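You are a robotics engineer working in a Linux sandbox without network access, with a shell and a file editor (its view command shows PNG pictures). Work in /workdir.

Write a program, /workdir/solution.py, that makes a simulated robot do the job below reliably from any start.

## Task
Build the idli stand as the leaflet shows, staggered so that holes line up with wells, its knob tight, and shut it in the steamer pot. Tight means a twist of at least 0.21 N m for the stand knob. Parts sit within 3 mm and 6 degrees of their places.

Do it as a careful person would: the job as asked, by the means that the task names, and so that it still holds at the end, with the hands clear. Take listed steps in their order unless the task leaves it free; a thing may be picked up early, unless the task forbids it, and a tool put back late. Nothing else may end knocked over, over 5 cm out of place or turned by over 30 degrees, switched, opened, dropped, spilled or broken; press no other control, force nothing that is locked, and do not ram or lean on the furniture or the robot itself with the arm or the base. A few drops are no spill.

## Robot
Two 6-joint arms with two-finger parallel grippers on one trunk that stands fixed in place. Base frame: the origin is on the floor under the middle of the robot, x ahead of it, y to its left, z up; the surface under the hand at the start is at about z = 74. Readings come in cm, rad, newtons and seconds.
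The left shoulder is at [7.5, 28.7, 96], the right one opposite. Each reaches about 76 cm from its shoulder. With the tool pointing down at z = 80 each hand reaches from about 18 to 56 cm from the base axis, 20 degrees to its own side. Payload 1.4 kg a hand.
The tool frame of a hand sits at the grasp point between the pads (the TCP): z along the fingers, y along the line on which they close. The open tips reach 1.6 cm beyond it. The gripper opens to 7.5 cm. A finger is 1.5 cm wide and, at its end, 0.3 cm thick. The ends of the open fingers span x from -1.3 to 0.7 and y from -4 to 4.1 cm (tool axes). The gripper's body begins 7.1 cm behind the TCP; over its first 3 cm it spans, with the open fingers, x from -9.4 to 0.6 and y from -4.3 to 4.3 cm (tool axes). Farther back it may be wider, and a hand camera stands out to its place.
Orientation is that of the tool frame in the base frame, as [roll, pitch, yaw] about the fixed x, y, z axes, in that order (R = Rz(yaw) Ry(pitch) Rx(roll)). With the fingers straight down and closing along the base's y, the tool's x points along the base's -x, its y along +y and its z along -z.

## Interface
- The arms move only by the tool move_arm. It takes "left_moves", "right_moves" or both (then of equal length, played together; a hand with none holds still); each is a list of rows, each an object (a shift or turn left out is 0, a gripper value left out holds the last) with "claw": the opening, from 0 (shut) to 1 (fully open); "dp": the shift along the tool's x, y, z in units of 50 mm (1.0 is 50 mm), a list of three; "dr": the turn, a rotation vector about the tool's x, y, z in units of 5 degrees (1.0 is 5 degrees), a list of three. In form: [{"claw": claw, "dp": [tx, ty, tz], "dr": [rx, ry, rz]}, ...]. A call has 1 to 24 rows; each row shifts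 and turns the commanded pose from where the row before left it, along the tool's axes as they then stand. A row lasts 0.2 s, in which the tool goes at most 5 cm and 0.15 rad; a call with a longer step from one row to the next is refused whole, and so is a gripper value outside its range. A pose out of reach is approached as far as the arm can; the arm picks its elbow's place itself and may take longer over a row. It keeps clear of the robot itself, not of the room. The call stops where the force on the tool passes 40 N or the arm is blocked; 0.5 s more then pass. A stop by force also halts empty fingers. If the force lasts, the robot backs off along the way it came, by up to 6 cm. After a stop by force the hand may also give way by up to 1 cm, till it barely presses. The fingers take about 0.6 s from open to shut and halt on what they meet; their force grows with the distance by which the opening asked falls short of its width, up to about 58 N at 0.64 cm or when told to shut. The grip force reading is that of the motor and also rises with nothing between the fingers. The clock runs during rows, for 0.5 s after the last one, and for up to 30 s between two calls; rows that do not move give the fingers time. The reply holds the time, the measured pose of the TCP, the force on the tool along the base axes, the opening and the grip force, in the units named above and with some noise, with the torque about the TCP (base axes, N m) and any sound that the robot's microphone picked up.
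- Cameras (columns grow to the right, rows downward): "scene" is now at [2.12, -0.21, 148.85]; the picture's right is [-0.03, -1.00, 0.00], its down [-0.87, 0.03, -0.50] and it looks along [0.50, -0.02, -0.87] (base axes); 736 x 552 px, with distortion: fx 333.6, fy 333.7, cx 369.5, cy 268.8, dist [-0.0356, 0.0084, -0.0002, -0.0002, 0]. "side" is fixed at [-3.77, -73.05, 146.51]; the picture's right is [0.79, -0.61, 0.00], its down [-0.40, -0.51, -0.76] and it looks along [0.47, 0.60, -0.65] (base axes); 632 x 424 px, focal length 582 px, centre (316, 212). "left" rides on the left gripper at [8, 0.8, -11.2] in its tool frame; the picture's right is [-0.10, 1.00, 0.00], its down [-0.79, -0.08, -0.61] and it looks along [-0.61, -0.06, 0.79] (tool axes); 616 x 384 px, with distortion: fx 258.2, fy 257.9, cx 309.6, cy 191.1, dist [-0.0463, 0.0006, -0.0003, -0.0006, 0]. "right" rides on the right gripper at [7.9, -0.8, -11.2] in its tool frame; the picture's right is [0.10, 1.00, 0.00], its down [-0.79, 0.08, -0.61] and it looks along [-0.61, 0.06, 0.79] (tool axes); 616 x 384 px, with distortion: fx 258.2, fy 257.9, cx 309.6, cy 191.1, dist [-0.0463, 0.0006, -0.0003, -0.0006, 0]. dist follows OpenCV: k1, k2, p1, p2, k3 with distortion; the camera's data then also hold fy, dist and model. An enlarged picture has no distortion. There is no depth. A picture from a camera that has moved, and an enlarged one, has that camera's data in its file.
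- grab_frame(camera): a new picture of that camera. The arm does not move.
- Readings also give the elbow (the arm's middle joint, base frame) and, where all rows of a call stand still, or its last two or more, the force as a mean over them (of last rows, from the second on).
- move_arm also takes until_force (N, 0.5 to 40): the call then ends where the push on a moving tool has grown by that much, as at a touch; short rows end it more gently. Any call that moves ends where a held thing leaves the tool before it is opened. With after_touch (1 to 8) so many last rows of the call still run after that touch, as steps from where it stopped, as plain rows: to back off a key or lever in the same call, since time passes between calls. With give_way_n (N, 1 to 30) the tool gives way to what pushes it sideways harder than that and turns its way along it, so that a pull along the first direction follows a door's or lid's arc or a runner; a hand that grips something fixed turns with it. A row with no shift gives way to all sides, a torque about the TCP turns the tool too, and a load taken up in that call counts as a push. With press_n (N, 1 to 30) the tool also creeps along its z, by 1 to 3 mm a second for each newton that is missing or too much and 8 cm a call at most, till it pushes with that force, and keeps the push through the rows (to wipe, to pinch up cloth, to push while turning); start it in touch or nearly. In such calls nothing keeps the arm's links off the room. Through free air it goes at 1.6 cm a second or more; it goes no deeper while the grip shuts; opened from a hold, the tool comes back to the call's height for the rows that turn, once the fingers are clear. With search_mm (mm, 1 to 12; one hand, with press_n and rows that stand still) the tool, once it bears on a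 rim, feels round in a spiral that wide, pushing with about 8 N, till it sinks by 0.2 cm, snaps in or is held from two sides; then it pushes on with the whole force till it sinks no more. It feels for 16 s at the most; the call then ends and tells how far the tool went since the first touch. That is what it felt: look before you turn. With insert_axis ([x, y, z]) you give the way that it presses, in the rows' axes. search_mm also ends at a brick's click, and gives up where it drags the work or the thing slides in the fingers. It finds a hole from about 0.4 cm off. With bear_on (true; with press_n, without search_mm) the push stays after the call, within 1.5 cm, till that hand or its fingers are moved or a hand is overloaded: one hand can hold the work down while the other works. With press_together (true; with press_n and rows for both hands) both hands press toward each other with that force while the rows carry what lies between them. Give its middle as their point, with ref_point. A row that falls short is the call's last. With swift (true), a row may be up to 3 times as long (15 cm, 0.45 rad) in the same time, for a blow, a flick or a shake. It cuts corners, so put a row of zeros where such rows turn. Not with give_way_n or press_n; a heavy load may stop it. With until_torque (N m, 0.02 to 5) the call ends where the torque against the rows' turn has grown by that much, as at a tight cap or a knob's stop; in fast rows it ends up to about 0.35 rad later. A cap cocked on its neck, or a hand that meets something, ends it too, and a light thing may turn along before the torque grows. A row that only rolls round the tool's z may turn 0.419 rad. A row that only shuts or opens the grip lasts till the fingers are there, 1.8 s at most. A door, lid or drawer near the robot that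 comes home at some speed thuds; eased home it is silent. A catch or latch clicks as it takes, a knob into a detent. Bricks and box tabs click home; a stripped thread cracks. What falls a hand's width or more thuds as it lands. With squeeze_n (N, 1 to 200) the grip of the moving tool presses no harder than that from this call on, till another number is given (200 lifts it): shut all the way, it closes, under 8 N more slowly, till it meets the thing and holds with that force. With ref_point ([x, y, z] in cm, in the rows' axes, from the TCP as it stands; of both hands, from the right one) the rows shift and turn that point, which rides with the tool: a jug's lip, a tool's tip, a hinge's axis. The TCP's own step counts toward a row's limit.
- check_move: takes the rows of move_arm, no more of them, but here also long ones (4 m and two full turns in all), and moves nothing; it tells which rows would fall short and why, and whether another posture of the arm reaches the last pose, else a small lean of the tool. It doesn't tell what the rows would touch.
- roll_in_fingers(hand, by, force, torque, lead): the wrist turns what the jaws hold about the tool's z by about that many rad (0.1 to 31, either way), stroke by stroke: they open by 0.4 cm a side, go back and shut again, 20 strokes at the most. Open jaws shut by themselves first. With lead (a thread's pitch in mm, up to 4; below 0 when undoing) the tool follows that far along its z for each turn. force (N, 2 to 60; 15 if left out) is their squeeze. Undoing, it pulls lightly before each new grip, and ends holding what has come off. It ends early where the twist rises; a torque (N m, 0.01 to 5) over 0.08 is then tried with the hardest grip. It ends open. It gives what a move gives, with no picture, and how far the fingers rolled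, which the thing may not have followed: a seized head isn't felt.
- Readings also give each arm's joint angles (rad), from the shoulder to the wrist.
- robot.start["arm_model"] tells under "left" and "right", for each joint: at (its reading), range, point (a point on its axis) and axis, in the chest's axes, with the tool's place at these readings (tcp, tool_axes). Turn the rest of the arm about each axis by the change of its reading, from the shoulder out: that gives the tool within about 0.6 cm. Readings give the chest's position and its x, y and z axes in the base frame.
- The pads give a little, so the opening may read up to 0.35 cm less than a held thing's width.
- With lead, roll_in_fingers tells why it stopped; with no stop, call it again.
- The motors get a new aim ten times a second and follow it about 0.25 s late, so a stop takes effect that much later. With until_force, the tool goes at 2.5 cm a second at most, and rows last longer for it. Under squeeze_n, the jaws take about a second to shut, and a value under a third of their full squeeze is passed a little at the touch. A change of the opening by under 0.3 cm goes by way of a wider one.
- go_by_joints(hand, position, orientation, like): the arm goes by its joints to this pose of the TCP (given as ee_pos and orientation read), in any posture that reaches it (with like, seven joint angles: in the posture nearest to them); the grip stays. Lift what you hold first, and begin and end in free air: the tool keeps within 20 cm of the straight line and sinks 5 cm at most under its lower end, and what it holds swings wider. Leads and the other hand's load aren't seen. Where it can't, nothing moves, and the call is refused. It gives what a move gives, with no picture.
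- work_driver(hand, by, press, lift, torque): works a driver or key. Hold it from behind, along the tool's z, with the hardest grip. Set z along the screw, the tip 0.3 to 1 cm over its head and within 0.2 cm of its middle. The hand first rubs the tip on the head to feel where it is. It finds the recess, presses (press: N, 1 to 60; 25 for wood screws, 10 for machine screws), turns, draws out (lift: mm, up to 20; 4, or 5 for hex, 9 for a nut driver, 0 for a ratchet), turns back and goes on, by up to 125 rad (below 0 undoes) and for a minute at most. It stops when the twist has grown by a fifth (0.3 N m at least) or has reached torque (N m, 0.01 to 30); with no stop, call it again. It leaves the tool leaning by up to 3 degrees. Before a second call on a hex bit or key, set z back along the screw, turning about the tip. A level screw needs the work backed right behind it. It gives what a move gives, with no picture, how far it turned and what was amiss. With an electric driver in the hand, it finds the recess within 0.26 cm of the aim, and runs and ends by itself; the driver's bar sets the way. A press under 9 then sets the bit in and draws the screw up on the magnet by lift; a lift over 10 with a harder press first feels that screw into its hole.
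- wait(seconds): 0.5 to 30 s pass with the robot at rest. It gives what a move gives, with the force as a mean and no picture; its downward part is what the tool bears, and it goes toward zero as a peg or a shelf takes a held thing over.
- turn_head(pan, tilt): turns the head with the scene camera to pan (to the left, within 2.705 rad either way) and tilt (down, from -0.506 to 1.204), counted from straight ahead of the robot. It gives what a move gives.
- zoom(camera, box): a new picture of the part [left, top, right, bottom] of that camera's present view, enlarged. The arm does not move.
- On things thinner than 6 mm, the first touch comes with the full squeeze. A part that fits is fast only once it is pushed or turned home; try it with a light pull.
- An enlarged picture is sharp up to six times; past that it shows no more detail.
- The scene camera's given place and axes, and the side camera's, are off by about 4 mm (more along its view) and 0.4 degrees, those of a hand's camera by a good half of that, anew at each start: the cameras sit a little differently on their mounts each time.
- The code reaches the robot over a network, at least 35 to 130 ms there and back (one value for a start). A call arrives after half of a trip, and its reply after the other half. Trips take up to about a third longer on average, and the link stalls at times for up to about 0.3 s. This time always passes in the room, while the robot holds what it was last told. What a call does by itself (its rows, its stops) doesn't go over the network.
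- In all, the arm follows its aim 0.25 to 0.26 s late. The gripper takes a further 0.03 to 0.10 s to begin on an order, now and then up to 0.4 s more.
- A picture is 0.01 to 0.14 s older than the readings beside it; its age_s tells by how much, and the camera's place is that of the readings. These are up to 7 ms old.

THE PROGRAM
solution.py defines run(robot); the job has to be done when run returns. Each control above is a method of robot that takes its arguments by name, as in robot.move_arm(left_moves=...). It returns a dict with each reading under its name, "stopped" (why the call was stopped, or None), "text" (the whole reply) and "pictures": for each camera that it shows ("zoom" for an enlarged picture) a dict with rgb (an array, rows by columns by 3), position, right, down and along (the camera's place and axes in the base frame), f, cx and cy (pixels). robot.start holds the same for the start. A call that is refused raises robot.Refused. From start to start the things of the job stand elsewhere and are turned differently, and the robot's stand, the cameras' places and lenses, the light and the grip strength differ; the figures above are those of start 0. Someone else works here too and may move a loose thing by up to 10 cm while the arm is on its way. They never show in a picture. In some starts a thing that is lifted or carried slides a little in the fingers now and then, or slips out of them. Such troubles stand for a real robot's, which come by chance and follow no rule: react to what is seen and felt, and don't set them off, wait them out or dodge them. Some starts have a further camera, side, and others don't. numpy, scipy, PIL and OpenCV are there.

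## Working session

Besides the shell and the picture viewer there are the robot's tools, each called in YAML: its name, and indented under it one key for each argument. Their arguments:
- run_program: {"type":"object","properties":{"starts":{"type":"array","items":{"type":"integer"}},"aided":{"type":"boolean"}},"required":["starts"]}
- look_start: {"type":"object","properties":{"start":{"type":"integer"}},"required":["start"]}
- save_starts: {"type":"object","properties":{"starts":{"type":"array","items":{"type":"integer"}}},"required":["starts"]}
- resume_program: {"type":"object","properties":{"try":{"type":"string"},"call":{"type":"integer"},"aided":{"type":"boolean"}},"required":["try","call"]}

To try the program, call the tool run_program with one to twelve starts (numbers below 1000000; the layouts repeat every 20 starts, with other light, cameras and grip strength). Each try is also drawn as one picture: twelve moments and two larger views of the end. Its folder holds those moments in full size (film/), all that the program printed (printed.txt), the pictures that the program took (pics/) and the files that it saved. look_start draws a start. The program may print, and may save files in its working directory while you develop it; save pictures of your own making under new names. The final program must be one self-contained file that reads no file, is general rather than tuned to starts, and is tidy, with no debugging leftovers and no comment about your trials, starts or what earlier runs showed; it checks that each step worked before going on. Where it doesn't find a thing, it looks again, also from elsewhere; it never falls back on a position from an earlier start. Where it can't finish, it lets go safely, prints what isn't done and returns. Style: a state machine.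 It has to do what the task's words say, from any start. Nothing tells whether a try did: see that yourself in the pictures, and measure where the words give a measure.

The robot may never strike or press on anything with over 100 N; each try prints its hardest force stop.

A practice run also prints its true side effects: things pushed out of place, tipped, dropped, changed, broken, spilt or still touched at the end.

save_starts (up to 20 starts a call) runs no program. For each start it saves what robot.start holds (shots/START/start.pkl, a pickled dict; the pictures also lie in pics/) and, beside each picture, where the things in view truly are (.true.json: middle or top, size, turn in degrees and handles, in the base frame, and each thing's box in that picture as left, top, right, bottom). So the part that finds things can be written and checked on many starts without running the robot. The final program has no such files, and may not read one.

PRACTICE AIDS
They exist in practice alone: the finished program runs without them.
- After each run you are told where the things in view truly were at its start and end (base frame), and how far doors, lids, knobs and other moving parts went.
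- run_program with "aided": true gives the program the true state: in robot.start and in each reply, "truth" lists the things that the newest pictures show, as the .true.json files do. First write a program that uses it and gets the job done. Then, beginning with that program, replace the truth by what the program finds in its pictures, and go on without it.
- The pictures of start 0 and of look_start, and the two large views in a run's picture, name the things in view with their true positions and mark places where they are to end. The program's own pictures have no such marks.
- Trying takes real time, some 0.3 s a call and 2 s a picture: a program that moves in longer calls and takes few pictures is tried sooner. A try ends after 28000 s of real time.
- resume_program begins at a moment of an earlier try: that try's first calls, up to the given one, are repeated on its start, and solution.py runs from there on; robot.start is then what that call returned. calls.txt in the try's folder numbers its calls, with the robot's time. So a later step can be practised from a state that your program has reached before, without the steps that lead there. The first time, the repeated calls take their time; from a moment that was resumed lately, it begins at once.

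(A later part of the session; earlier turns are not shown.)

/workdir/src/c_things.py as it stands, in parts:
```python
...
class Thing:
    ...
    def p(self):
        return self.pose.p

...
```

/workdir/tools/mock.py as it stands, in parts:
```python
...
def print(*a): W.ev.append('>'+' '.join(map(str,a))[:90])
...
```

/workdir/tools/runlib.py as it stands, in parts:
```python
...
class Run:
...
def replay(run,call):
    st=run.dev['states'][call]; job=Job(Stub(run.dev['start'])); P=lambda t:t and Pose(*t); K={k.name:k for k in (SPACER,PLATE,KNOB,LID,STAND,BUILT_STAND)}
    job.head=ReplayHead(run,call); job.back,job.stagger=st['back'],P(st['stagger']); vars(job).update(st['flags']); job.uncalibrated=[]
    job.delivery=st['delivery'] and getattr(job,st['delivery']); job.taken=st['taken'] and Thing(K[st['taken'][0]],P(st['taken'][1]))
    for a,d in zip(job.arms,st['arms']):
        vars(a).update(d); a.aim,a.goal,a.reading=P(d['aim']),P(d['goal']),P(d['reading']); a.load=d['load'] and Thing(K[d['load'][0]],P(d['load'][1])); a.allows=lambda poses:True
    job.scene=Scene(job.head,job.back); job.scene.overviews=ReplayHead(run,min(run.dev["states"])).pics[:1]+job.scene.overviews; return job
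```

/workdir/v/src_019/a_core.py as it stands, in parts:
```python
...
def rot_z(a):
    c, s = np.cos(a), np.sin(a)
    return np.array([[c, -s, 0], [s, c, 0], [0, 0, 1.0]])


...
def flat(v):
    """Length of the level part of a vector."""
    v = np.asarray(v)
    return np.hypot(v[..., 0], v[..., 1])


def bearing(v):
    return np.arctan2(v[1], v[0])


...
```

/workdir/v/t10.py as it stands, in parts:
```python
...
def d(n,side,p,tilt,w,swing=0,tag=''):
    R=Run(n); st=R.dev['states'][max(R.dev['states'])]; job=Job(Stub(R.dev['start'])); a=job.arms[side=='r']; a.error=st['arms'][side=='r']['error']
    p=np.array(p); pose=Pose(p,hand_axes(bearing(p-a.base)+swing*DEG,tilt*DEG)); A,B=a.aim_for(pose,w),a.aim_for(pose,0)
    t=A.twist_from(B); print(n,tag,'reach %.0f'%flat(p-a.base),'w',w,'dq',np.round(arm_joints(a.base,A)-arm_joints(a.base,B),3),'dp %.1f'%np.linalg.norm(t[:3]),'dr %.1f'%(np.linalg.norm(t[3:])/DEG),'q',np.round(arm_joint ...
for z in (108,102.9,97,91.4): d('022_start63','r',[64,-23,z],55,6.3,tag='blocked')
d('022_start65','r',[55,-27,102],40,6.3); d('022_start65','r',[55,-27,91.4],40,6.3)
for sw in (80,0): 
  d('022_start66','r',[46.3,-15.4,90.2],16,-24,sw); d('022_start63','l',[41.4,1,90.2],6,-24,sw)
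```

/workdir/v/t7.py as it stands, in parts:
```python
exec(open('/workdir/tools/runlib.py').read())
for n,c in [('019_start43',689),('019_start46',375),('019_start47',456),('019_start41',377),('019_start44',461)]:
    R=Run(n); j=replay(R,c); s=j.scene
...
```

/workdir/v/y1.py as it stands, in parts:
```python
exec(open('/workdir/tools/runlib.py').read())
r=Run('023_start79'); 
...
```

```bash
cd /workdir && for s in 63 65; do echo "#### $s"; awk '/== put_in_pot/{p=1} /== cover/{p=0} p' runs/022_start$s/log.txt | grep -v "fit \|state at" | cut -c1-190 | head -70; done
```

```text
#### 63
== put_in_pot call 630 t 784 real 2011 cpu 59
    slide 631 [42.21  1.32 93.86] lag [-0.21 -0.08 -0.23 -0.47  0.48  0.11] F [-0.4 -0.6 -9. ] T [ 0.07 -0.07 -0.01]
    settle 633 [ 64.8  -22.24 108.35] lag [ 0.02 -0.12  0.04 -0.08  0.06  0.22] F [-15.1  -3.5 -15.2] T [ 0.04 -0.06  0.03] trim [-0.01  0.32 -0.14]
    track True [ 64.58 -21.98 106.76] yaw -34 lean 0.4 ERR [-0.32 -0.18  0.26] tilt 1
    slide 635 [ 65.   -22.41 108.01] lag [-0.02 -0.21  0.06 -0.08 -0.02 -0.34] F [-6.4 -0.3 -9.9] T [-0.01 -0.09  0.02]
    settle 636 [ 64.98 -22.64 108.09] lag [-0.    0.02 -0.01  0.04  0.    0.2 ] F [11.3  1.3 -0.4] T [-0.05  0.09  0.04] trim [-0.02  0.21 -0.11]
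    track True [ 64.69 -22.1  106.37] yaw -34 lean 0.1 ERR [-0.31 -0.1   0.27] tilt 0
    slide 638 [ 64.98 -22.69 102.88] lag [ 0.05 -0.22  0.06  0.03 -0.29 -0.07] F [-0.8 -0.7 -6.3] T [-0.06  0.16  0.  ]
  ! 639 move_arm stopped in row 2 (right hand): the arm was blocked; the commanded pose is now the measured one ['stopped in row 2 (right hand): the arm was blocked; the commanded pose is no
== recover call 639 t 798 real 2057 cpu 59 the right arm was stopped: stopped in row 2 (right hand): the arm was blocked; the commanded pose is now the measured one
== look call 639 t 798 real 2057 cpu 59
    slide 640 [ 63.62 -23.02 111.76] lag [-0.07  0.04 -3.2  -0.86  6.32 -0.07] F [-11.7  -1.  -12.6] T [ 0.03 -0.11 -0.01]
    scene tiers 0 top_spacer False covered False plates 0 spacers 0 knob False
       pot [ 63.21 -22.96  74.02] yaw 0 lean 0.4
== put_in_pot call 656 t 805 real 2120 cpu 61
    settle 659 [ 63.64 -23.42 108.11] lag [-0.14 -0.08  0.13  0.19 -0.25  0.06] F [ 4.7 -0.6 -2.9] T [0.02 0.08 0.04] trim [-0.44  0.13 -3.12]
    track True [ 63.43 -23.19 106.4 ] yaw -35 lean 0.2 ERR [-0.37 -0.19  0.2 ] tilt 0
    slide 661 [ 63.56 -23.04 108.09] lag [-0.14 -0.16  0.01 -0.13 -0.   -0.1 ] F [ -7.7  -0.3 -10.2] T [-0.09  0.07 -0.02]
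    settle 662 [ 63.55 -23.14 108.11] lag [-0.13 -0.05 -0.01  0.12  0.08 -0.19] F [ 1.   0.5 -5.7] T [ 0.03 -0.02  0.03] trim [-0.51  0.05 -3.12]
    track True [ 63.31 -22.64 106.45] yaw -34 lean 0.1 ERR [-0.39 -0.14  0.25] tilt 0
    slide 664 [ 63.54 -23.35 108.06] lag [-0.09 -0.11 -0.01  0.03 -0.08 -0.1 ] F [ 5.1  0.8 -3.4] T [0.01 0.07 0.  ]
    settle 664 [ 63.54 -23.35 108.06] lag [-0.09 -0.11 -0.01  0.03 -0.08 -0.1 ] F [ 5.1  0.8 -3.4] T [0.01 0.07 0.  ] trim [-0.51  0.05 -3.12]
    track True [ 63.3  -22.83 106.36] yaw -34 lean 0.1 ERR [-0.3  -0.13  0.26] tilt 0
    slide 666 [ 64.06 -23.35 102.83] lag [-0.62 -0.14  0.1   0.02 -0.07 -0.08] F [ 7.7  0.4 -2.3] T [-0.03  0.12 -0.03]
    settle 667 [ 63.58 -23.46 102.87] lag [-0.14 -0.03  0.06  0.02 -0.06 -0.08] F [ 5.   0.2 -3.8] T [-0.01  0.04 -0.01] trim [-1.07 -0.07 -3.03]
  ! 668 move_arm stopped in row 5 (right hand): the arm was blocked; the commanded pose is now the measured one ['stopped in row 5 (right hand): the arm was blocked; the commanded pose is no
== recover call 668 t 825 real 2190 cpu 62 the right arm was stopped: stopped in row 5 (right hand): the arm was blocked; the commanded pose is now the measured one
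== look call 668 t 825 real 2190 cpu 62
    slide 669 [ 61.86 -23.63 111.58] lag [ 0.36  0.12 -3.03 -0.79  6.44  0.07] F [ 6.9  0.5 -2.6] T [ 0.03 -0.1  -0.04]
    scene tiers 0 top_spacer False covered False plates 0 spacers 0 knob False
       pot [ 61.85 -23.25  74.03] yaw 0 lean 0.4
== put_in_pot call 685 t 833 real 2264 cpu 64
    settle 687 [ 62.27 -23.71 108.01] lag [-0.19 -0.06  0.22  0.09  0.15  0.31] F [-4.1 -0.7 -8.7] T [-0.03  0.02  0.05] trim [ 0.27  0.04 -2.67]
    track True [ 62.04 -23.45 106.37] yaw -35 lean 0.6 ERR [-0.36 -0.15  0.27] tilt 1
    slide 689 [ 62.44 -23.35 108.24] lag [-0.34 -0.16 -0.28 -0.13  0.55 -0.09] F [ -8.2  -1.4 -12.5] T [-0.07 -0.05  0.02]
    settle 691 [ 62.2  -23.53 107.87] lag [-0.1   0.02  0.08 -0.08 -0.02 -0.14] F [ 3.   1.2 -4. ] T [ 0.04 -0.03 -0.03] trim [-0.15 -0.1  -2.89]
    track True [ 62.   -23.04 106.16] yaw -34 lean 0.1 ERR [-0.3  -0.14  0.26] tilt 0
    slide 693 [ 62.53 -23.76 102.87] lag [-0.5   0.03  0.08 -0.08 -0.31  0.3 ] F [11.8  1.2 -1.4] T [-0.1   0.17  0.02]
    settle 694 [ 62.11 -23.7  103.11] lag [-0.08 -0.03 -0.17  0.2   0.23 -0.28] F [ 5.2  0.2 -4.3] T [-0.03  0.05 -0.02] trim [-0.59 -0.07 -2.82]
    slide 695 [ 62.58 -23.71  97.09] lag [-0.54 -0.02 -0.15 -0.12 -0.21 -0.1 ] F [ 0.6  0.6 -3.9] T [-0.02  0.2   0.  ]
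    settle 697 [ 62.1  -23.81  96.98] lag [-0.06  0.07 -0.03  0.01  0.22  0.13] F [ 2.9  0.7 -6.2] T [ 0.02 -0.01  0.05] trim [-1.34 -0.17 -2.73]
    slide 698 [ 62.47 -23.53  91.53] lag [-0.43 -0.2  -0.08 -0.05 -0.13 -0.06] F [-2.7 -0.3 -4.7] T [0.   0.11 0.02]
    settle 700 [ 62.13 -23.71  91.46] lag [-0.09 -0.02 -0.01 -0.    0.22 -0.09] F [ 2.1 -0.9 -7.4] T [-0.02 -0.04  0.04] trim [-1.82 -0.32 -2.74]
    track True [ 62.   -23.35  89.79] yaw -35 lean 0.2 ERR [-0.3  -0.15  0.29] tilt 0
    slide 702 [ 62.1  -23.7   91.43] lag [-0.12  0.09 -0.02 -0.01  0.23 -0.17] F [ 3.5  0.2 -6.4] T [-0.02  0.03  0.03]
    settle 704 [ 62.01 -23.63  91.46] lag [-0.03  0.02 -0.06 -0.01  0.01  0.19] F [ 2.9  0.3 -6.8] T [-0.01 -0.03  0.04] trim [-1.94 -0.28 -2.77]
    track True [ 61.9 -23.4  89.8] yaw -35 lean 0.1 ERR [-0.3 -0.2  0.3] tilt 0
    slide 706 [ 62.01 -23.51  91.43] lag [-0.05  0.03 -0.04  0.21  0.11 -0.01] F [ 1.3 -0.5 -6.6] T [ 0.02 -0.03 -0.02]
    settle 708 [ 61.98 -23.48  91.41] lag [-0.02  0.   -0.02  0.    0.03  0.07] F [ 1.7 -0.2 -5.7] T [ 0.05 -0.01 -0.04] trim [-1.99 -0.24 -2.81]
    track True [ 61.88 -23.28  89.74] yaw -35 lean 0.0 ERR [-0.32 -0.18  0.24] tilt 0
    slide 710 [ 62.1  -23.55  91.31] lag [-0.14  0.07 -0.42 -0.04  0.43  0.18] F [ 0.8  0.2 -5. ] T [-0.02  0.05 -0.03]
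    bear 0.0 711 [ 61.93 -23.49  90.77] lag [ 0.03  0.01  0.12  0.26 -0.28  0.11] F [0.5 0.  1.6] T [0.01 0.24 0.  ]
    release 712 opening 4.51 [ 62.18 -23.52  91.16] lag [-0.22  0.04 -0.27  0.    0.32  0.11] F [-1.6  0.2 -0.8] T [ 0.01 -0.03 -0.02]
    slide 713 [ 61.87 -23.43  95.1 ] lag [ 0.1  -0.05 -0.21 -0.    0.37 -0.  ] F [-1.9  0.1 -3.8] T [-0.01 -0.13  0.05]
== look call 713 t 870 real 2400 cpu 66
    scene tiers 4 top_spacer False covered False plates 0 spacers 0 knob False
       stand [ 62.14 -23.31  74.4 ] yaw 0 lean 0.0
       plate [ 61.96 -23.24  88.08] yaw -35 lean 0.2
       knob [ 62.13 -23.29  89.2 ] yaw 0 lean 0.0
== pick call 724 t 876 real 2422 cpu 67
    built stand [ 62.14 -23.31  89.2 ] right [56.67  6.79 91.1   0.   55.  ] -> put_in_pot
    settle 725 [ 62.24 -23.09  94.4 ] lag [ 0.03 -0.2  -0.3  -0.19  0.32  0.05] F [ 1.2 -0.1  3.1] T [0.   0.14 0.1 ] trim [0. 0. 0.]
    sight built stand [ 61.84 -23.6   88.89] off [-0.3  -0.29 -0.31] ERR [-0.36 -0.6  -0.31] tilt 0
    slide 727 [ 61.96 -23.66  91.81] lag [ 0.02  0.07 -0.02  0.   -0.08 -0.25] F [-7.3 -0.2 -0.3] T [-0.04 -0.02  0.02]
    slide 728 [ 61.98 -23.49  90.77] lag [-0.01 -0.09  0.02  0.06 -0.23  0.15] F [0.5 0.2 1.4] T [-0.02  0.09 -0.01]
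    settle 728 [ 61.98 -23.49  90.77] lag [-0.01 -0.09  0.02  0.06 -0.23  0.15] F [0.5 0.2 1.4] T [-0.02  0.09 -0.01] trim [ 0.05 -0.02 -0.12]
    grip 729 opening 2.82 [ 61.99 -23.45  90.73] lag [-0.01 -0.13  0.06  0.04 -0.06  0.09] F [-0.8 -0.5  1.5] T [-0.02 -0.04  0.03]
    bear 6.3 730 [ 62.11 -23.47  91.1 ] lag [-0.13 -0.12 -0.31  0.05  0.57 -0.11] F [ 4.8  1.  -7.1] T [ 0.03 -0.07  0.03]
== put_in_pot call 730 t 889 real 2447 cpu 67
    slide 731 [ 62.04 -23.1   91.36] lag [-0.07  0.    0.22  0.03  0.11 -0.04] F [-0.7 -0.1 -7.4] T [ 0.   -0.1   0.09]
#### 65
== put_in_pot call 635 t 790 real 1991 cpu 53
    slide 636 [38.19  0.72 93.54] lag [-0.1   0.06 -0.02  0.25 -0.05  0.14] F [ 1.7  1.6 -6.6] T [-0.02  0.05  0.02]
    settle 638 [ 54.59 -26.65 108.19] lag [-0.06 -0.06  0.13 -0.12 -0.02 -0.52] F [ -3.9   0.5 -10.5] T [0.02 0.   0.02] trim [ 0.23 -0.05 -0.26]
    track True [ 54.67 -26.36 106.41] yaw 4 lean 0.4 ERR [-0.13  0.34  0.01] tilt 0
    slide 640 [ 54.43 -26.82 102.89] lag [ 0.05 -0.05  0.09 -0.2  -0.15 -0.13] F [ 1.1  0.5 -2.6] T [ 0.03  0.17 -0.04]
    settle 640 [ 54.43 -26.82 102.89] lag [ 0.05 -0.05  0.09 -0.2  -0.15 -0.13] F [ 1.1  0.5 -2.6] T [ 0.03  0.17 -0.04] trim [ 0.23 -0.05 -0.26]
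    slide 641 [ 54.38 -26.8   96.81] lag [ 0.1  -0.07  0.18 -0.15 -0.15 -0.04] F [ 6.8  1.  -2.8] T [ 0.04  0.17 -0.02]
    settle 641 [ 54.38 -26.8   96.81] lag [ 0.1  -0.07  0.18 -0.15 -0.15 -0.04] F [ 6.8  1.  -2.8] T [ 0.04  0.17 -0.02] trim [ 0.23 -0.05 -0.26]
    slide 642 [ 54.37 -26.95  91.52] lag [ 0.12  0.08 -0.04 -0.06  0.02 -0.08] F [ 0.7  1.5 -4.2] T [ 0.03  0.1  -0.01]
    settle 644 [ 54.45 -26.92  91.46] lag [ 0.03  0.05  0.02  0.02 -0.03 -0.  ] F [-2.8  0.1 -7. ] T [0.04 0.04 0.03] trim [ 0.36 -0.04 -0.24]
    track True [ 54.62 -26.7   89.68] yaw 4 lean 0.1 ERR [-0.08  0.3  -0.02] tilt 0
    slide 646 [ 54.38 -26.94  91.48] lag [ 0.03  0.12  0.   -0.   -0.06  0.11] F [ 7.8  1.1 -6. ] T [-0.02  0.23 -0.07]
    settle 647 [ 54.42 -26.79  91.45] lag [-0.01 -0.03  0.03  0.   -0.06 -0.12] F [ 0.  -0.8 -5.2] T [-0.02  0.1   0.  ] trim [ 0.38  0.02 -0.24]
    track True [ 54.55 -26.73  89.67] yaw 4 lean 0.2 ERR [-0.05  0.37 -0.03] tilt 0
    slide 649 [ 54.54 -26.62  91.51] lag [-0.09 -0.03 -0.03  0.04  0.26 -0.06] F [-5.  -0.9 -8.6] T [ 0.02 -0.02  0.09]
    settle 653 [ 54.46 -26.65  91.46] lag [-0.01 -0.    0.02 -0.09  0.03 -0.06] F [-0.6  0.1 -5.8] T [0.02 0.05 0.  ] trim [ 0.33  0.06 -0.24]
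    track True [ 54.59 -26.56  89.7 ] yaw 4 lean 0.0 ERR [-0.11  0.34 -0.  ] tilt 0
    slide 655 [ 54.53 -26.67  91.23] lag [-0.08  0.01 -0.25  0.17  0.15  0.05] F [ 0.6 -0.6 -4.5] T [ 0.03  0.1  -0.01]
    bear 0.0 656 [ 54.22 -26.73  90.77] lag [ 0.23  0.08  0.21  0.1  -0.64  0.09] F [-3.1 -0.6 -0.7] T [ 0.09 -0.13 -0.01]
    release 657 opening 4.48 [ 54.4  -26.65  90.94] lag [ 0.05 -0.    0.04  0.17 -0.13  0.22] F [-2.  -0.1 -0.3] T [ 0.02  0.03 -0.01]
    slide 658 [ 54.55 -26.68  94.8 ] lag [-0.09  0.02  0.18  0.17 -0.02  0.16] F [-1.6 -1.3 -2.4] T [ 0.01 -0.09  0.01]
== look call 658 t 818 real 2095 cpu 54
    scene tiers 4 top_spacer False covered False plates 0 spacers 0 knob False
       stand [ 54.35 -26.59  74.4 ] yaw 0 lean 0.0
       plate [ 54.41 -26.62  87.83] yaw 4 lean 0.1
       knob [ 54.36 -26.58  89.21] yaw -0 lean 0.0
== pick call 669 t 822 real 2115 cpu 56
    built stand [ 54.35 -26.59  89.2 ] right [48.4   4.05 91.1   0.   40.  ] -> put_in_pot
    settle 670 [ 54.06 -26.56  94.41] lag [ 0.22 -0.04 -0.31  0.33 -0.19  0.1 ] F [-0.9  0.1  1.1] T [0.02 0.02 0.03] trim [0. 0. 0.]
    sight built stand [ 54.29 -26.75  88.88] off [-0.06 -0.16 -0.32] ERR [-0.21  0.25 -0.32] tilt 0
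    slide 672 [ 53.96 -26.81  91.9 ] lag [ 0.27  0.06 -0.12  0.25 -0.08  0.2 ] F [0.3 0.8 2.2] T [0.   0.11 0.  ]
    slide 673 [ 54.06 -26.64  90.81] lag [ 0.17 -0.12 -0.03  0.24 -0.07  0.08] F [-3.2 -0.2  0.9] T [ 0.03  0.14 -0.03]
    settle 674 [ 54.15 -26.82  90.69] lag [ 0.08  0.06  0.09 -0.14 -0.15 -0.25] F [-2.   0.  -0.9] T [ 0.01  0.   -0.04] trim [ 0.29 -0.04 -0.17]
    grip 675 opening 2.81 [ 54.23 -26.87  90.74] lag [-0.    0.11  0.04 -0.06 -0.09 -0.06] F [-0.5 -0.7 -1.1] T [ 0.1  -0.07 -0.02]
    bear 6.3 676 [ 54.32 -26.67  90.92] lag [-0.09 -0.08 -0.14 -0.28  0.2  -0.17] F [ 0.9 -0.3 -6.2] T [-0.01 -0.02  0.02]
== put_in_pot call 676 t 835 real 2137 cpu 56
    slide 677 [ 54.48 -26.78  91.68] lag [ 0.04  0.09 -0.13 -0.2  -0.09 -0.07] F [ 2.   0.5 -4.8] T [ 0.02  0.11 -0.09]
    settle 678 [ 54.47 -26.68  91.62] lag [ 0.05 -0.02 -0.06  0.02 -0.09 -0.11] F [-1.5  0.6 -5. ] T [0.01 0.04 0.03] trim [ 0.31  0.01 -0.24]
    track True [ 54.58 -26.65  89.84] yaw 4 lean 0.4 ERR [-0.12  0.35 -0.06] tilt 0
    slide 680 [ 54.48 -26.59  91.45] lag [-0.01 -0.02  0.03  0.12 -0.09  0.06] F [ 3.6  0.  -5.7] T [0.   0.08 0.  ]
    settle 680 [ 54.48 -26.59  91.45] lag [-0.01 -0.02  0.03  0.12 -0.09  0.06] F [ 3.6  0.  -5.7] T [0.   0.08 0.  ] trim [ 0.31  0.01 -0.24]
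    track True [ 54.6  -26.54  89.65] yaw 4 lean 0.2 ERR [-0.1   0.36 -0.05] tilt 0
    slide 682 [ 54.44 -26.65  90.9 ] lag [0.03 0.05 0.07 0.03 0.03 0.1 ] F [-7.9 -0.3 -7.4] T [ 0.01 -0.04  0.02]
    bear 0.0 683 [ 54.29 -26.58  90.74] lag [ 0.18 -0.02  0.24  0.04 -0.37 -0.18] F [0.6 0.5 1.3] T [0.   0.12 0.  ]
    release 684 opening 4.53 [ 54.47 -26.7   90.85] lag [-0.    0.09  0.12  0.07  0.03  0.14] F [ 0.7 -0.3 -0.7] T [-0.01  0.03  0.02]
    slide 685 [ 54.45 -26.56  94.89] lag [ 0.02 -0.04  0.09  0.07  0.14  0.08] F [-2.1 -0.5 -2.8] T [ 0.01 -0.14  0.02]
== look call 685 t 844 real 2168 cpu 56
    scene tiers 4 top_spacer False covered False plates 0 spacers 0 knob False
       plate [ 54.48 -26.44  87.83] yaw 4 lean 0.1
== pick call 696 t 848 real 2189 cpu 58
    built stand [ 54.42 -26.41  89.2 ] right [48.49  4.27 91.1   0.   40.  ] -> put_in_pot
    settle 698 [ 54.32 -26.38  94.03] lag [ 0.04 -0.03  0.07  0.03 -0.26 -0.  ] F [-2.4  0.3 -1.4] T [-0.01  0.02 -0.01] trim [ 0.25  0.01 -0.23]
    sight built stand [ 54.51 -26.74  88.83] off [ 0.09 -0.33 -0.37] ERR [-0.09  0.06 -0.37] tilt 0
    slide 700 [ 54.37 -26.77  91.86] lag [ 0.07  0.03 -0.13 -0.06 -0.09  0.16] F [ 0.5 -0.5  1.8] T [ 0.01  0.09 -0.05]
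    slide 701 [ 54.44 -26.6   90.78] lag [ 0.01 -0.14 -0.05  0.03  0.13 -0.29] F [3.5 0.2 2.1] T [-0.01  0.1   0.02]
    settle 701 [ 54.44 -26.6   90.78] lag [ 0.01 -0.14 -0.05  0.03  0.13 -0.29] F [3.5 0.2 2.1] T [-0.01  0.1   0.02] trim [ 0.3   0.02 -0.25]
    grip 702 opening 2.83 [ 54.41 -26.67  90.66] lag [ 0.03 -0.07  0.07  0.03  0.02 -0.17] F [0.3 0.2 0.9] T [0.01 0.06 0.  ]
    bear 6.3 703 [ 54.5  -26.7   90.82] lag [-0.05 -0.04 -0.09 -0.23  0.13 -0.22] F [-6.3  0.3 -8. ] T [ 0.   -0.03 -0.03]
== put_in_pot call 703 t 862 real 2213 cpu 58
    slide 704 [ 54.39 -26.48  91.37] lag [ 0.1  -0.02  0.16 -0.17 -0.4   0.09] F [-0.7 -0.3 -8. ] T [ 0.04 -0.01  0.03]
    settle 705 [ 54.43 -26.53  91.42] lag [ 0.05  0.02  0.11  0.06 -0.3  -0.35] F [-0.1 -0.2 -7.5] T [ 0.04  0.06 -0.01] trim [ 0.35  0.01 -0.16]
    track True [ 54.46 -26.47  89.68] yaw 4 lean 0.8 ERR [-0.04  0.33 -0.12] tilt 1
    slide 707 [ 54.62 -26.6   91.5 ] lag [-0.08 -0.03 -0.06  0.08 -0.08  0.01] F [ 2.7 -0.7 -6.2] T [ 0.01  0.14 -0.01]
    settle 711 [ 54.57 -26.61  91.54] lag [-0.04 -0.02 -0.1   0.07  0.09  0.01] F [ 1.2  0.  -5.8] T [0.02 0.04 0.07] trim [ 0.37 -0.06 -0.27]
    track True [ 54.61 -26.45  89.83] yaw 5 lean 0.1 ERR [-0.09  0.35 -0.07] tilt 0
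    slide 713 [ 54.55 -26.71  91.39] lag [-0.   -0.02  0.02 -0.08  0.08  0.06] F [-0.1  0.4 -6.4] T [0.02 0.07 0.06]
    settle 713 [ 54.55 -26.71  91.39] lag [-0.   -0.02  0.02 -0.08  0.08  0.06] F [-0.1  0.4 -6.4] T [0.02 0.07 0.06] trim [ 0.37 -0.06 -0.27]
    track True [ 54.56 -26.44  89.7 ] yaw 4 lean 0.1 ERR [-0.04  0.36 -0.  ] tilt 0
    slide 715 [ 54.52 -26.68  91.38] lag [ 0.05 -0.16  0.02  0.05 -0.05 -0.26] F [-9.9 -0.6 -7.9] T [ 0.1  -0.08  0.01]
    settle 717 [ 54.59 -26.79  91.39] lag [-0.02 -0.05  0.01  0.05 -0.05 -0.09] F [-3.2  0.  -6.8] T [0.04 0.03 0.04] trim [ 0.41 -0.1  -0.29]
```

```bash
cd /workdir && cat > v/y3.py <<'E'
exec(open('/workdir/tools/runlib.py').read())
for n in ['019_start41','019_start44','022_start63','022_start65','022_start66','022_start67','022_start76']:
    r=Run(n); print('---',n)
    for c in sorted(r.dev['states']):
        st=r.dev['states'][c]
        if st['flags'].get('tight') and not any(a['load'] for a in st['arms']) and (st['delivery']=='put_in_pot'):
            try: job=replay(r,c)
            except Exception as e: print(c,'err',e); continue
            sc=job.scene
            if sc.potted:
                arm=job.arms[1]; d=sc.stand.p-sc.pot.p; b=bearing(sc.pot.p-arm.base)
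                print(c,'reach %.0f'%flat(sc.pot.p-arm.base),'miss radial/tangential',(rot_z(-b)@d)[:2].round(2),'knob',sc.top_knob and (rot_z(-b)@(sc.top_knob.p-sc.pot.p))[:2].round(2), sc.pot.p.round(2))
E
python3 v/y3.py
```

```text
--- 019_start41
625 reach 44 miss radial/tangential [-0.25  0.11] knob [-0.22  0.15] [ 49.77 -36.97  74.  ]
677 reach 44 miss radial/tangential [0.14 0.12] knob [0.16 0.16] [ 49.75 -36.97  74.  ]
724 reach 44 miss radial/tangential [-0.14 -0.01] knob [-0.11  0.03] [ 49.71 -36.95  74.  ]
--- 019_start44
617 reach 44 miss radial/tangential [-0.22  0.1 ] knob [-0.26  0.06] [ 49.74 -26.53  74.01]
690 reach 43 miss radial/tangential [-0.1  -0.07] knob [-0.14 -0.12] [ 44.05 -10.44  74.05]
--- 022_start63
715 reach 56 miss radial/tangential [ 0.29 -0.09] knob [ 0.29 -0.07] [ 61.83 -23.26  74.04]
790 reach 56 miss radial/tangential [ 0.2  -0.03] knob [ 0.2  -0.01] [ 61.83 -23.26  74.04]
831 reach 56 miss radial/tangential [ 0.23 -0.1 ] knob [ 0.23 -0.09] [ 61.84 -23.26  74.04]
--- 022_start65
659 reach 49 miss radial/tangential [-0.24 -0.  ] knob [-0.23  0.01] [ 54.59 -26.58  74.  ]
686 reach 49 miss radial/tangential [-0.15  0.17] knob [-0.15  0.18] [ 54.58 -26.57  74.  ]
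728 reach 49 miss radial/tangential [-0.05 -0.03] knob [-0.05 -0.03] [ 54.59 -26.59  74.  ]
--- 022_start66
506 reach 49 miss radial/tangential [-0.07 -0.11] knob [-0.05 -0.06] [ 54.38 -37.07  74.01]
--- 022_start67
505 reach 48 miss radial/tangential [-0.34  0.01] knob [-0.35 -0.04] [ 54.34 -26.77  74.  ]
544 reach 48 miss radial/tangential [-0.4   0.13] knob [-0.43  0.07] [ 54.33 -26.77  74.  ]
584 reach 48 miss radial/tangential [-0.37  0.08] knob [-0.38  0.02] [ 54.34 -26.77  74.  ]
621 reach 48 miss radial/tangential [-0.38 -0.07] knob [-0.4  -0.12] [ 54.34 -26.77  74.  ]
661 reach 48 miss radial/tangential [-0.09  0.02] knob [-0.11 -0.03] [ 54.34 -26.76  74.  ]
--- 022_start76
587 reach 50 miss radial/tangential [-0.11  0.07] knob [-0.15  0.01] [ 54.88 -21.72  73.99]
```

```bash
cd /workdir && grep -c "was blocked" runs/01[5-9]*/log.txt runs/02*/log.txt | grep -v ":0"; grep -n "^  !" runs/02[23]*/log.txt | cut -c1-150; for s in 63 65 66 67 76; do echo "## $s"; awk '/== tighten/{p=1} /== look/{p=0} p' runs/022_start$s/log.txt | grep "bear\|turn\|==" | cut -c1-170 | head -9; done; grep -h "built stand \[.*->" runs/022*/log.txt | sort -u -k6,6 | head -20
```

```text
runs/019_start43/log.txt:6
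runs/019_start46/log.txt:6
runs/019_start47/log.txt:3
runs/022_start63/log.txt:6
runs/022_start63/log.txt:571:  ! 639 move_arm stopped in row 2 (right hand): the arm was blocked; the commanded pose is now the measured one ['stopped
runs/022_start63/log.txt:598:  ! 668 move_arm stopped in row 5 (right hand): the arm was blocked; the commanded pose is now the measured one ['stopped
runs/022_start63/log.txt:677:  ! 749 move_arm stopped in row 2 (right hand): the arm was blocked; the commanded pose is now the measured one ['stopped
runs/022_start64/log.txt:177:  ! 251 move_arm stopped in row 17 (left hand): the held thing left the tool; the commanded pose is now the measured one 
runs/022_start66/log.txt:542:  ! 522 move_arm stopped in row 3 (right hand): the held thing left the tool; the commanded pose is now the measured one 
runs/023_start81/log.txt:50:  ! 89 move_arm None ['heard: thud']
runs/023_start81/log.txt:119:  ! 180 move_arm None ['heard: thud']
runs/023_start81/log.txt:137:  ! 206 move_arm None ['heard: thud']
runs/023_start81/log.txt:156:  ! 230 move_arm None ['heard: thud']
runs/023_start82/log.txt:125:  ! 172 move_arm None ['heard: thud']
runs/023_start82/log.txt:144:  ! 197 move_arm None ['heard: thud']
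runs/023_start82/log.txt:162:  ! 224 move_arm None ['heard: thud']
runs/023_start85/log.txt:50:  ! 94 move_arm None ['heard: thud']
runs/023_start85/log.txt:100:  ! 156 move_arm None ['heard: thud']
runs/023_start85/log.txt:119:  ! 184 move_arm None ['heard: thud']
runs/023_start85/log.txt:155:  ! 239 move_arm None ['heard: thud']
runs/023_start85/log.txt:174:  ! 267 move_arm None ['heard: thud']
runs/023_start88/log.txt:98:  ! 159 move_arm None ['heard: thud']
runs/023_start88/log.txt:148:  ! 225 move_arm None ['heard: thud']
runs/023_start88/log.txt:167:  ! 253 move_arm None ['heard: thud']
runs/023_start88/log.txt:186:  ! 282 move_arm None ['heard: thud']
runs/023_start88/log.txt:206:  ! 312 move_arm None ['heard: thud']
runs/023_start88/log.txt:225:  ! 340 move_arm None ['heard: thud']
runs/023_start91/log.txt:50:  ! 90 move_arm None ['heard: thud']
runs/023_start91/log.txt:122:  ! 181 move_arm stopped in row 22 (right hand): the held thing left the tool; the commanded pose is now the measured one
runs/023_start91/log.txt:143:  ! 208 move_arm None ['heard: thud']
runs/023_start91/log.txt:173:  ! 253 move_arm None ['heard: thud']
runs/023_start91/log.txt:191:  ! 277 move_arm None ['heard: thud']
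runs/023_start97/log.txt:54:  ! 92 move_arm None ['heard: thud']
runs/023_start97/log.txt:104:  ! 156 move_arm None ['heard: thud']
runs/023_start97/log.txt:123:  ! 184 move_arm None ['heard: thud']
runs/023_start97/log.txt:141:  ! 212 move_arm None ['heard: thud']
runs/023_start97/log.txt:160:  ! 241 move_arm None ['heard: thud']
## 63
== tighten call 594 t 741 real 1877 cpu 57
    bear -24.0 599 [41.37  0.94 90.74] lag [ 0.19 -0.1   0.72 -0.56 -0.51 -0.29] F [-1.9  2.4 21.8] T [-0.26 -0.31 -0.02]
    turn -8 600 [41.37  1.09 90.7 ] lag [ 0.16 -0.21  0.75 -0.53 -0.56 -1.88] F [-0.6 -0.1 22.6] T [-0.21 -0.26  0.21]
    turn -8 601 [41.3   1.07 90.7 ] lag [ 0.21 -0.15  0.76 -0.3  -0.45 -1.8 ] F [ 1.  -1.2 22. ] T [0.1  0.14 0.28]
    turn -8 602 [41.28  1.2  90.67] lag [ 0.21 -0.23  0.78 -0.23 -0.57 -2.01] F [ 0.6 -1.9 22.5] T [0.07 0.05 0.33]
    turn -8 603 [41.24  1.11 90.75] lag [ 0.24 -0.09  0.71 -0.21 -0.86 -2.42] F [-1.6  0.5 21. ] T [-0.25 -0.21  0.35]
    turn -8 604 [41.2   1.23 90.65] lag [ 0.27 -0.16  0.8  -0.22 -0.85 -2.64] F [-0.3 -0.6 22. ] T [-0.15 -0.05  0.38]
    turn -8 605 [41.21  1.21 90.78] lag [ 0.27 -0.08  0.68  0.02 -0.55 -3.07] F [-1.   0.8 20. ] T [0.11 0.06 0.42]
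    turn -8 606 [41.28  1.43 90.66] lag [ 0.2  -0.25  0.8  -0.14 -1.03 -3.45] F [ 2.3 -2.8 21.9] T [0.12 0.03 0.58]
## 65
== tighten call 601 t 750 real 1867 cpu 51
    bear -24.0 606 [38.61  0.11 90.21] lag [ 0.16  0.07  0.44  0.75 -0.32 -0.07] F [ 1.5  1.2 22.9] T [-0.1   0.09  0.05]
    turn -8 607 [38.53  0.05 90.17] lag [ 0.2   0.11  0.48  0.85 -0.29 -1.04] F [ 3.   1.4 22.2] T [-0.15  0.26  0.25]
    turn -8 608 [38.56  0.04 90.22] lag [ 0.12  0.1   0.43  0.9  -0.38 -1.69] F [ 0.1 -0.7 22.2] T [ 0.18 -0.17  0.24]
    turn -8 609 [38.41  0.02 90.2 ] lag [ 0.22  0.11  0.45  1.   -0.34 -2.11] F [ 2.2  0.7 21.6] T [0.04 0.09 0.33]
    turn -8 610 [38.3   0.09 90.21] lag [ 0.28  0.03  0.43  0.89 -0.25 -2.57] F [ 2.6  0.6 22.3] T [0.08 0.08 0.5 ]
    bear 0.0 614 [38.47  0.19 90.66] lag [ 0.11 -0.08 -0.01  0.37 -0.23 -0.56] F [6.7 6.5 1.4] T [-0.04 -0.11  0.  ]
## 66
== tighten call 451 t 609 real 1501 cpu 44
    bear -24.0 456 [ 46.26 -15.43  90.13] lag [ 0.26 -0.17  0.44 -0.   -0.72 -0.12] F [-0.5 -1.  21.4] T [-0.16  0.41 -0.02]
    turn -8 457 [ 46.23 -15.46  90.13] lag [ 0.23 -0.17  0.44  0.01 -0.79 -1.15] F [-1.7 -0.4 20.2] T [0.04 0.14 0.17]
    turn -8 458 [ 46.18 -15.51  90.07] lag [ 0.23 -0.12  0.51 -0.07 -0.95 -1.29] F [ 1.5 -1.1 21.1] T [0.09 0.02 0.24]
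    turn -8 459 [ 46.19 -15.44  90.13] lag [ 0.17 -0.19  0.44 -0.3  -0.63 -1.59] F [ 0.  -0.2 21. ] T [0.06 0.14 0.31]
    turn -8 460 [ 46.12 -15.58  90.01] lag [ 0.19 -0.04  0.56 -0.27 -0.68 -1.82] F [ 4.4 -0.2 21.5] T [-0.1   0.16  0.4 ]
    turn -8 461 [ 46.12 -15.41  90.12] lag [ 0.14 -0.2   0.45 -0.24 -0.45 -2.38] F [-1.4 -2.8 20.2] T [0.07 0.01 0.36]
    turn -8 462 [ 46.11 -15.51  90.11] lag [ 0.1  -0.08  0.46 -0.18 -0.2  -2.41] F [-0.5 -1.2 20.8] T [0.15 0.1  0.48]
    bear 0.0 466 [ 46.36 -15.53  90.47] lag [-0.15 -0.05  0.1   0.07  0.2  -0.68] F [-1.2  0.  -1.8] T [ 0.06 -0.18  0.07]
## 67
== tighten call 431 t 624 real 1510 cpu 45
    bear -24.0 436 [38.1  -1.99 90.23] lag [ 0.17  0.01  0.48  0.3  -0.69 -0.11] F [ 1.2  0.5 21.8] T [-0.12  0.11  0.03]
    turn -8 437 [38.14 -2.01 90.31] lag [ 0.07 -0.01  0.4   0.26 -0.5  -0.72] F [-1.5 -0.9 21.1] T [ 0.06 -0.08  0.21]
    turn -8 438 [38.   -2.13 90.27] lag [ 0.16  0.07  0.44  0.47 -0.49 -1.32] F [ 1.   0.7 22.2] T [-0.08  0.02  0.23]
    turn -8 439 [37.97 -2.09 90.35] lag [ 0.13  0.01  0.37  0.72 -0.33 -1.56] F [-3.9 -3.8 20.2] T [ 0.03 -0.05  0.32]
    turn -8 440 [37.81 -2.18 90.37] lag [ 0.22  0.08  0.34  0.82 -0.32 -2.31] F [-2.5 -1.1 22. ] T [-0.1   0.18  0.28]
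    turn -8 441 [37.7  -2.2  90.37] lag [ 0.26  0.1   0.34  1.03 -0.36 -2.44] F [-3.  -2.  21.1] T [ 0.08 -0.18  0.35]
    turn -8 442 [37.59 -2.21 90.36] lag [ 0.3   0.12  0.35  1.11 -0.57 -3.1 ] F [-6.  -4.9 21. ] T [ 0.19 -0.28  0.36]
    turn -8 443 [37.48 -2.2  90.36] lag [ 0.35  0.11  0.35  1.12 -0.59 -3.72] F [-5.1 -4.6 20.5] T [ 0.07 -0.05  0.6 ]
## 76
== tighten call 530 t 706 real 1725 cpu 54
    bear -24.0 535 [34.07  4.01 90.72] lag [ 0.26 -0.11  0.49 -0.61 -0.78  0.16] F [-0.1 -2.3 20.2] T [-0.02  0.07  0.  ]
    turn -8 536 [34.07  3.95 90.7 ] lag [ 0.21 -0.    0.51 -0.52 -0.88 -0.57] F [-3.7  3.4 20. ] T [-0.3  -0.18  0.23]
    turn -8 537 [34.08  3.96 90.71] lag [ 0.16  0.05  0.5  -0.32 -0.99 -0.94] F [-3.   0.8 19.2] T [-0.2  -0.26  0.21]
    turn -8 538 [34.06  3.94 90.69] lag [ 0.15  0.13  0.52 -0.05 -0.67 -1.5 ] F [-1.1 -1.3 21.8] T [0.49 0.34 0.24]
    turn -8 539 [34.05  3.9  90.72] lag [ 0.13  0.23  0.49 -0.05 -0.98 -1.74] F [-3.   1.4 19.7] T [0.   0.05 0.31]
    turn -8 540 [34.03  3.88 90.72] lag [ 0.14  0.32  0.49  0.09 -0.78 -2.34] F [-1.7  0.3 20.1] T [0.22 0.18 0.37]
    turn -8 541 [34.1   4.03 90.74] lag [ 0.07  0.23  0.47  0.14 -0.74 -2.62] F [-2.3 -0.4 19.5] T [0.31 0.11 0.46]
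    turn -8 542 [33.94  4.13 90.72] lag [ 0.24  0.21  0.48  0.15 -1.08 -2.57] F [-1.8  1.6 21.3] T [0.18 0.15 0.41]
    built stand [ 46.39 -15.24  88.8 ] right [43.04 20.08 90.7   0.   47.  ] -> put_in_pot
    built stand [ 62.14 -23.31  89.2 ] right [56.67  6.79 91.1   0.   55.  ] -> put_in_pot
    built stand [41.92  1.26 88.8 ] right [47.76 41.03 90.7   0.   55.  ] -> put_in_pot
```

```bash
cd /workdir && for s in 43 46 47; do grep -B3 "^  !.*was blocked" runs/019_start$s/log.txt | cut -c1-170 | head -12; grep "^== " runs/019_start$s/log.txt | grep -B1 "blocked" | cut -c1-60; done; sed -n 670,678p runs/022_start63/log.txt | cut -c1-200; grep -n " 74[89] " runs/022_start63/calls.txt | cut -c1-300
```

```text
    turn -12 791 [47.75  3.17 89.27] lag [ 0.42  0.03  1.63 -1.28 -1.6   0.14] F [-6.2  4.8 27.4] T [-0.22 -0.1   0.16]
    turn -12 792 [47.77  3.27 89.26] lag [ 0.39 -0.01  1.63 -1.28 -1.48 -0.15] F [ 0.2 -0.3 30.3] T [-0.16  0.01  0.13]
    turn -12 793 [47.89  3.48 89.23] lag [ 0.27 -0.16  1.67 -1.32 -1.4  -0.12] F [-2.7  1.3 29.9] T [-0.15 -0.09  0.13]
  ! 794 move_arm stopped in row 1 (left hand): the arm was blocked; the commanded pose is now the measured one ['stopped in row 1 (left hand): the arm was blocked; the co
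--
    settle 891 [50.71  2.48 90.9 ] lag [-0.37  0.25  0.17  0.1   0.53 -0.07] F [ 1.5 -0.6  0.4] T [-0.08 -0.05 -0.03] trim [0.03 0.1  0.22]
    grip 892 opening 2.84 [50.5   2.71 90.83] lag [-0.15  0.02  0.24 -0.48  0.06  0.11] F [ 1.8 -1.4  0.2] T [-0.04 -0.03  0.  ]
    grip 893 opening 2.81 [50.5   2.7  90.83] lag [-0.15  0.03  0.24 -0.48  0.06  0.11] F [ 3.  -2.4  0.9] T [0.03 0.08 0.03]
  ! 899 move_arm stopped in row 1 (left hand): the arm was blocked; the commanded pose is now the measured one ['stopped in row 1 (left hand): the arm was blocked; the co
--
    turn -12 954 [54.14  1.82 90.29] lag [-1.91 -0.05  0.83 -2.46 -0.56 -2.01] F [-0.9  2.4 18.8] T [-0.19 -0.02  0.11]
    turn -12 955 [54.87  1.95 90.24] lag [-2.64 -0.16  0.88 -1.98  0.75 -2.98] F [ 0.2  3.6 17.3] T [-0.22  0.01  0.14]
== tighten call 741 t 687 real 2372 cpu 58
== recover call 794 t 758 real 2663 cpu 59 the left arm was 
--
== tighten call 848 t 843 real 2942 cpu 61
== recover call 899 t 907 real 3265 cpu 62 the left arm was 
--
== tighten call 947 t 981 real 3539 cpu 64
== recover call 957 t 995 real 3618 cpu 65 the left arm was 
    settle 483 [ 53.19 -12.99  89.88] lag [-0.12 -0.04  0.42  0.03 -0.32  0.09] F [4.5 0.9 1.3] T [-0.03  0.01  0.01] trim [ 0.48 -0.21 -0.51]
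    grip 484 opening 2.87 [ 52.95 -13.    90.22] lag [ 0.11 -0.03  0.09  0.03 -0.48  0.08] F [-4.  -1.3 -0.1] T [ 0.01 -0.16 -0.03]
    grip 485 opening 2.82 [ 52.96 -13.01  90.22] lag [ 0.1  -0.02  0.08  0.03 -0.48  0.08] F [1.  0.1 1.2] T [ 0.02 -0.13  0.02]
  ! 491 move_arm stopped in row 1 (right hand): the arm was blocked; the commanded pose is now the measured one ['stopped in row 1 (right hand): the arm was blocked; the 
--
    turn -12 641 [ 58.9  -10.21  89.36] lag [-0.13 -0.28  0.85 -1.59 -0.22 -1.38] F [-1.5 -1.1 19.5] T [-0.04 -0.15  0.17]
    turn -12 642 [59.43 -9.78 89.39] lag [-0.67 -0.71  0.82 -2.56  1.11 -2.2 ] F [-3.2 -0.5 18.5] T [ 0.03 -0.14  0.28]
    turn -12 643 [59.81 -9.36 89.34] lag [-1.06 -1.12  0.87 -2.67  2.22 -3.08] F [-0.5 -0.6 18. ] T [ 0.06 -0.01  0.3 ]
  ! 644 move_arm stopped in row 5 (right hand): the arm was blocked; the commanded pose is now the measured one ['stopped in row 5 (right hand): the arm was blocked; the 
--
    grip 675 opening 2.84 [61.07 -8.94 89.6 ] lag [ 0.09  0.    0.63  0.17 -0.85 -0.56] F [-5.2 -1.5  0.8] T [ 0.1  -0.24 -0.02]
    turn -12 679 [61.47 -8.35 89.04] lag [-0.32 -0.58  1.19 -0.82  0.15 -2.69] F [-2.2 -1.7 18.7] T [-0.01 -0.12  0.32]
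== tighten call 440 t 526 real 1882 cpu 36
== recover call 491 t 591 real 2247 cpu 36 the right arm was
--
== tighten call 636 t 810 real 2997 cpu 44
== recover call 644 t 821 real 3040 cpu 44 the right arm was
--
== tighten call 674 t 857 real 3143 cpu 46
== recover call 681 t 866 real 3182 cpu 46 the right arm was
    settle 617 [56.51 -1.58 90.19] lag [-0.09 -0.1   0.41  0.16 -0.61  0.19] F [8.6 2.7 2.6] T [-0.01  0.07  0.  ] trim [ 0.35  0.15 -0.08]
    grip 618 opening 2.84 [56.43 -1.67 89.97] lag [-0.01 -0.    0.63  0.24 -0.58 -0.45] F [-5.1  0.3 -0.2] T [ 0.01 -0.13 -0.01]
    grip 619 opening 2.81 [56.43 -1.67 89.97] lag [-0.01 -0.    0.63  0.24 -0.58 -0.39] F [-0.7  0.1  0.2] T [ 0.01 -0.11  0.03]
  ! 624 move_arm stopped in row 2 (right hand): the arm was blocked; the commanded pose is now the measured one ['stopped in row 2 (right hand): the arm was blocked; the 
== recover call 624 t 724 real 2396 cpu 44 the right arm was stopped: stopped in row 2 (right hand): the arm was blocked; the commanded pose is now the measured one
  ! 625 move_arm stopped in row 5 (right hand): the arm was blocked; the commanded pose is now the measured one ['stopped in row 5 (right hand): the arm was blocked; the 
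== tighten call 574 t 660 real 2143 cpu 43
== recover call 624 t 724 real 2396 cpu 44 the right arm was
      fit PLATE.outline pic 745 moved [0.   0.   0.06] lean 0.2 yaw -35 share 0.68
    track True [ 61.84 -23.31  89.81] yaw -35 lean 0.2 ERR [-0.26 -0.21  0.21] tilt 0
    slide 746 [ 62.02 -23.67  91.49] lag [-0.06  0.07 -0.06  0.08  0.21  0.13] F [ 2.7  0.7 -5.2] T [ 0.    0.09 -0.05]
    settle 747 [ 61.94 -23.58  91.41] lag [ 0.03 -0.03  0.02 -0.07  0.08 -0.11] F [ 1.2  0.5 -7.1] T [-0.03  0.   -0.02] trim [-0.13 -0.05 -0.  ]
      fit PLATE.outline pic 748 moved [0.01 0.02 0.03] lean 0.1 yaw -35 share 0.72
      fit PLATE.outline pic 748 moved [-0.02  0.03  0.06] lean 0.1 yaw -35 share 0.73
    track True [ 61.81 -23.2   89.75] yaw -35 lean 0.1 ERR [-0.29 -0.2   0.25] tilt 0
  ! 749 move_arm stopped in row 2 (right hand): the arm was blocked; the commanded pose is now the measured one ['stopped in row 2 (right hand): the arm was blocked; the commanded pose is now the meas
== recover call 749 t 906 real 2518 cpu 68 the right arm was stopped: stopped in row 2 (right hand): the arm was blocked; the commanded pose is now the measured one
```

```bash
cd /workdir && grep -h "^  ! \(639\|668\|749\)" runs/022_start63/log.txt | cut -c1-600; sed -n '636,641p;665,669p;746,750p' runs/022_start63/calls.txt | cut -c1-400; grep -n "^== put_in\|^== cover\|^== pick\|^== finish" runs/022_start63/log.txt | tail -12
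```

```text
  ! 639 move_arm stopped in row 2 (right hand): the arm was blocked; the commanded pose is now the measured one ['stopped in row 2 (right hand): the arm was blocked; the commanded pose is now the measured one']
  ! 668 move_arm stopped in row 5 (right hand): the arm was blocked; the commanded pose is now the measured one ['stopped in row 5 (right hand): the arm was blocked; the commanded pose is now the measured one']
  ! 749 move_arm stopped in row 2 (right hand): the arm was blocked; the commanded pose is now the measured one ['stopped in row 2 (right hand): the arm was blocked; the commanded pose is now the measured one']
636 793.9 s move_arm
637 794.0 s zoom
638 795.9 s move_arm
639 797.5 s move_arm
640 799.9 s move_arm
641 805.0 s move_arm
665 819.8 s zoom
666 821.7 s move_arm
667 822.8 s move_arm
668 824.9 s move_arm
669 828.4 s move_arm
746 902.9 s move_arm
747 904.0 s move_arm
748 904.1 s zoom
749 905.9 s move_arm
750 909.9 s move_arm
547:== pick call 623 t 769 real 1983 cpu 58
557:== put_in_pot call 630 t 784 real 2011 cpu 59
578:== put_in_pot call 656 t 805 real 2120 cpu 61
605:== put_in_pot call 685 t 833 real 2264 cpu 64
646:== pick call 724 t 876 real 2422 cpu 67
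656:== put_in_pot call 730 t 889 real 2447 cpu 67
683:== put_in_pot call 765 t 915 real 2583 cpu 70
724:== pick call 799 t 952 real 2717 cpu 73
734:== put_in_pot call 805 t 966 real 2744 cpu 73
765:== pick call 840 t 995 real 2849 cpu 76
775:== cover call 846 t 1007 real 2867 cpu 76
813:== finish call 891 t 1051 real 3000 cpu 78
```

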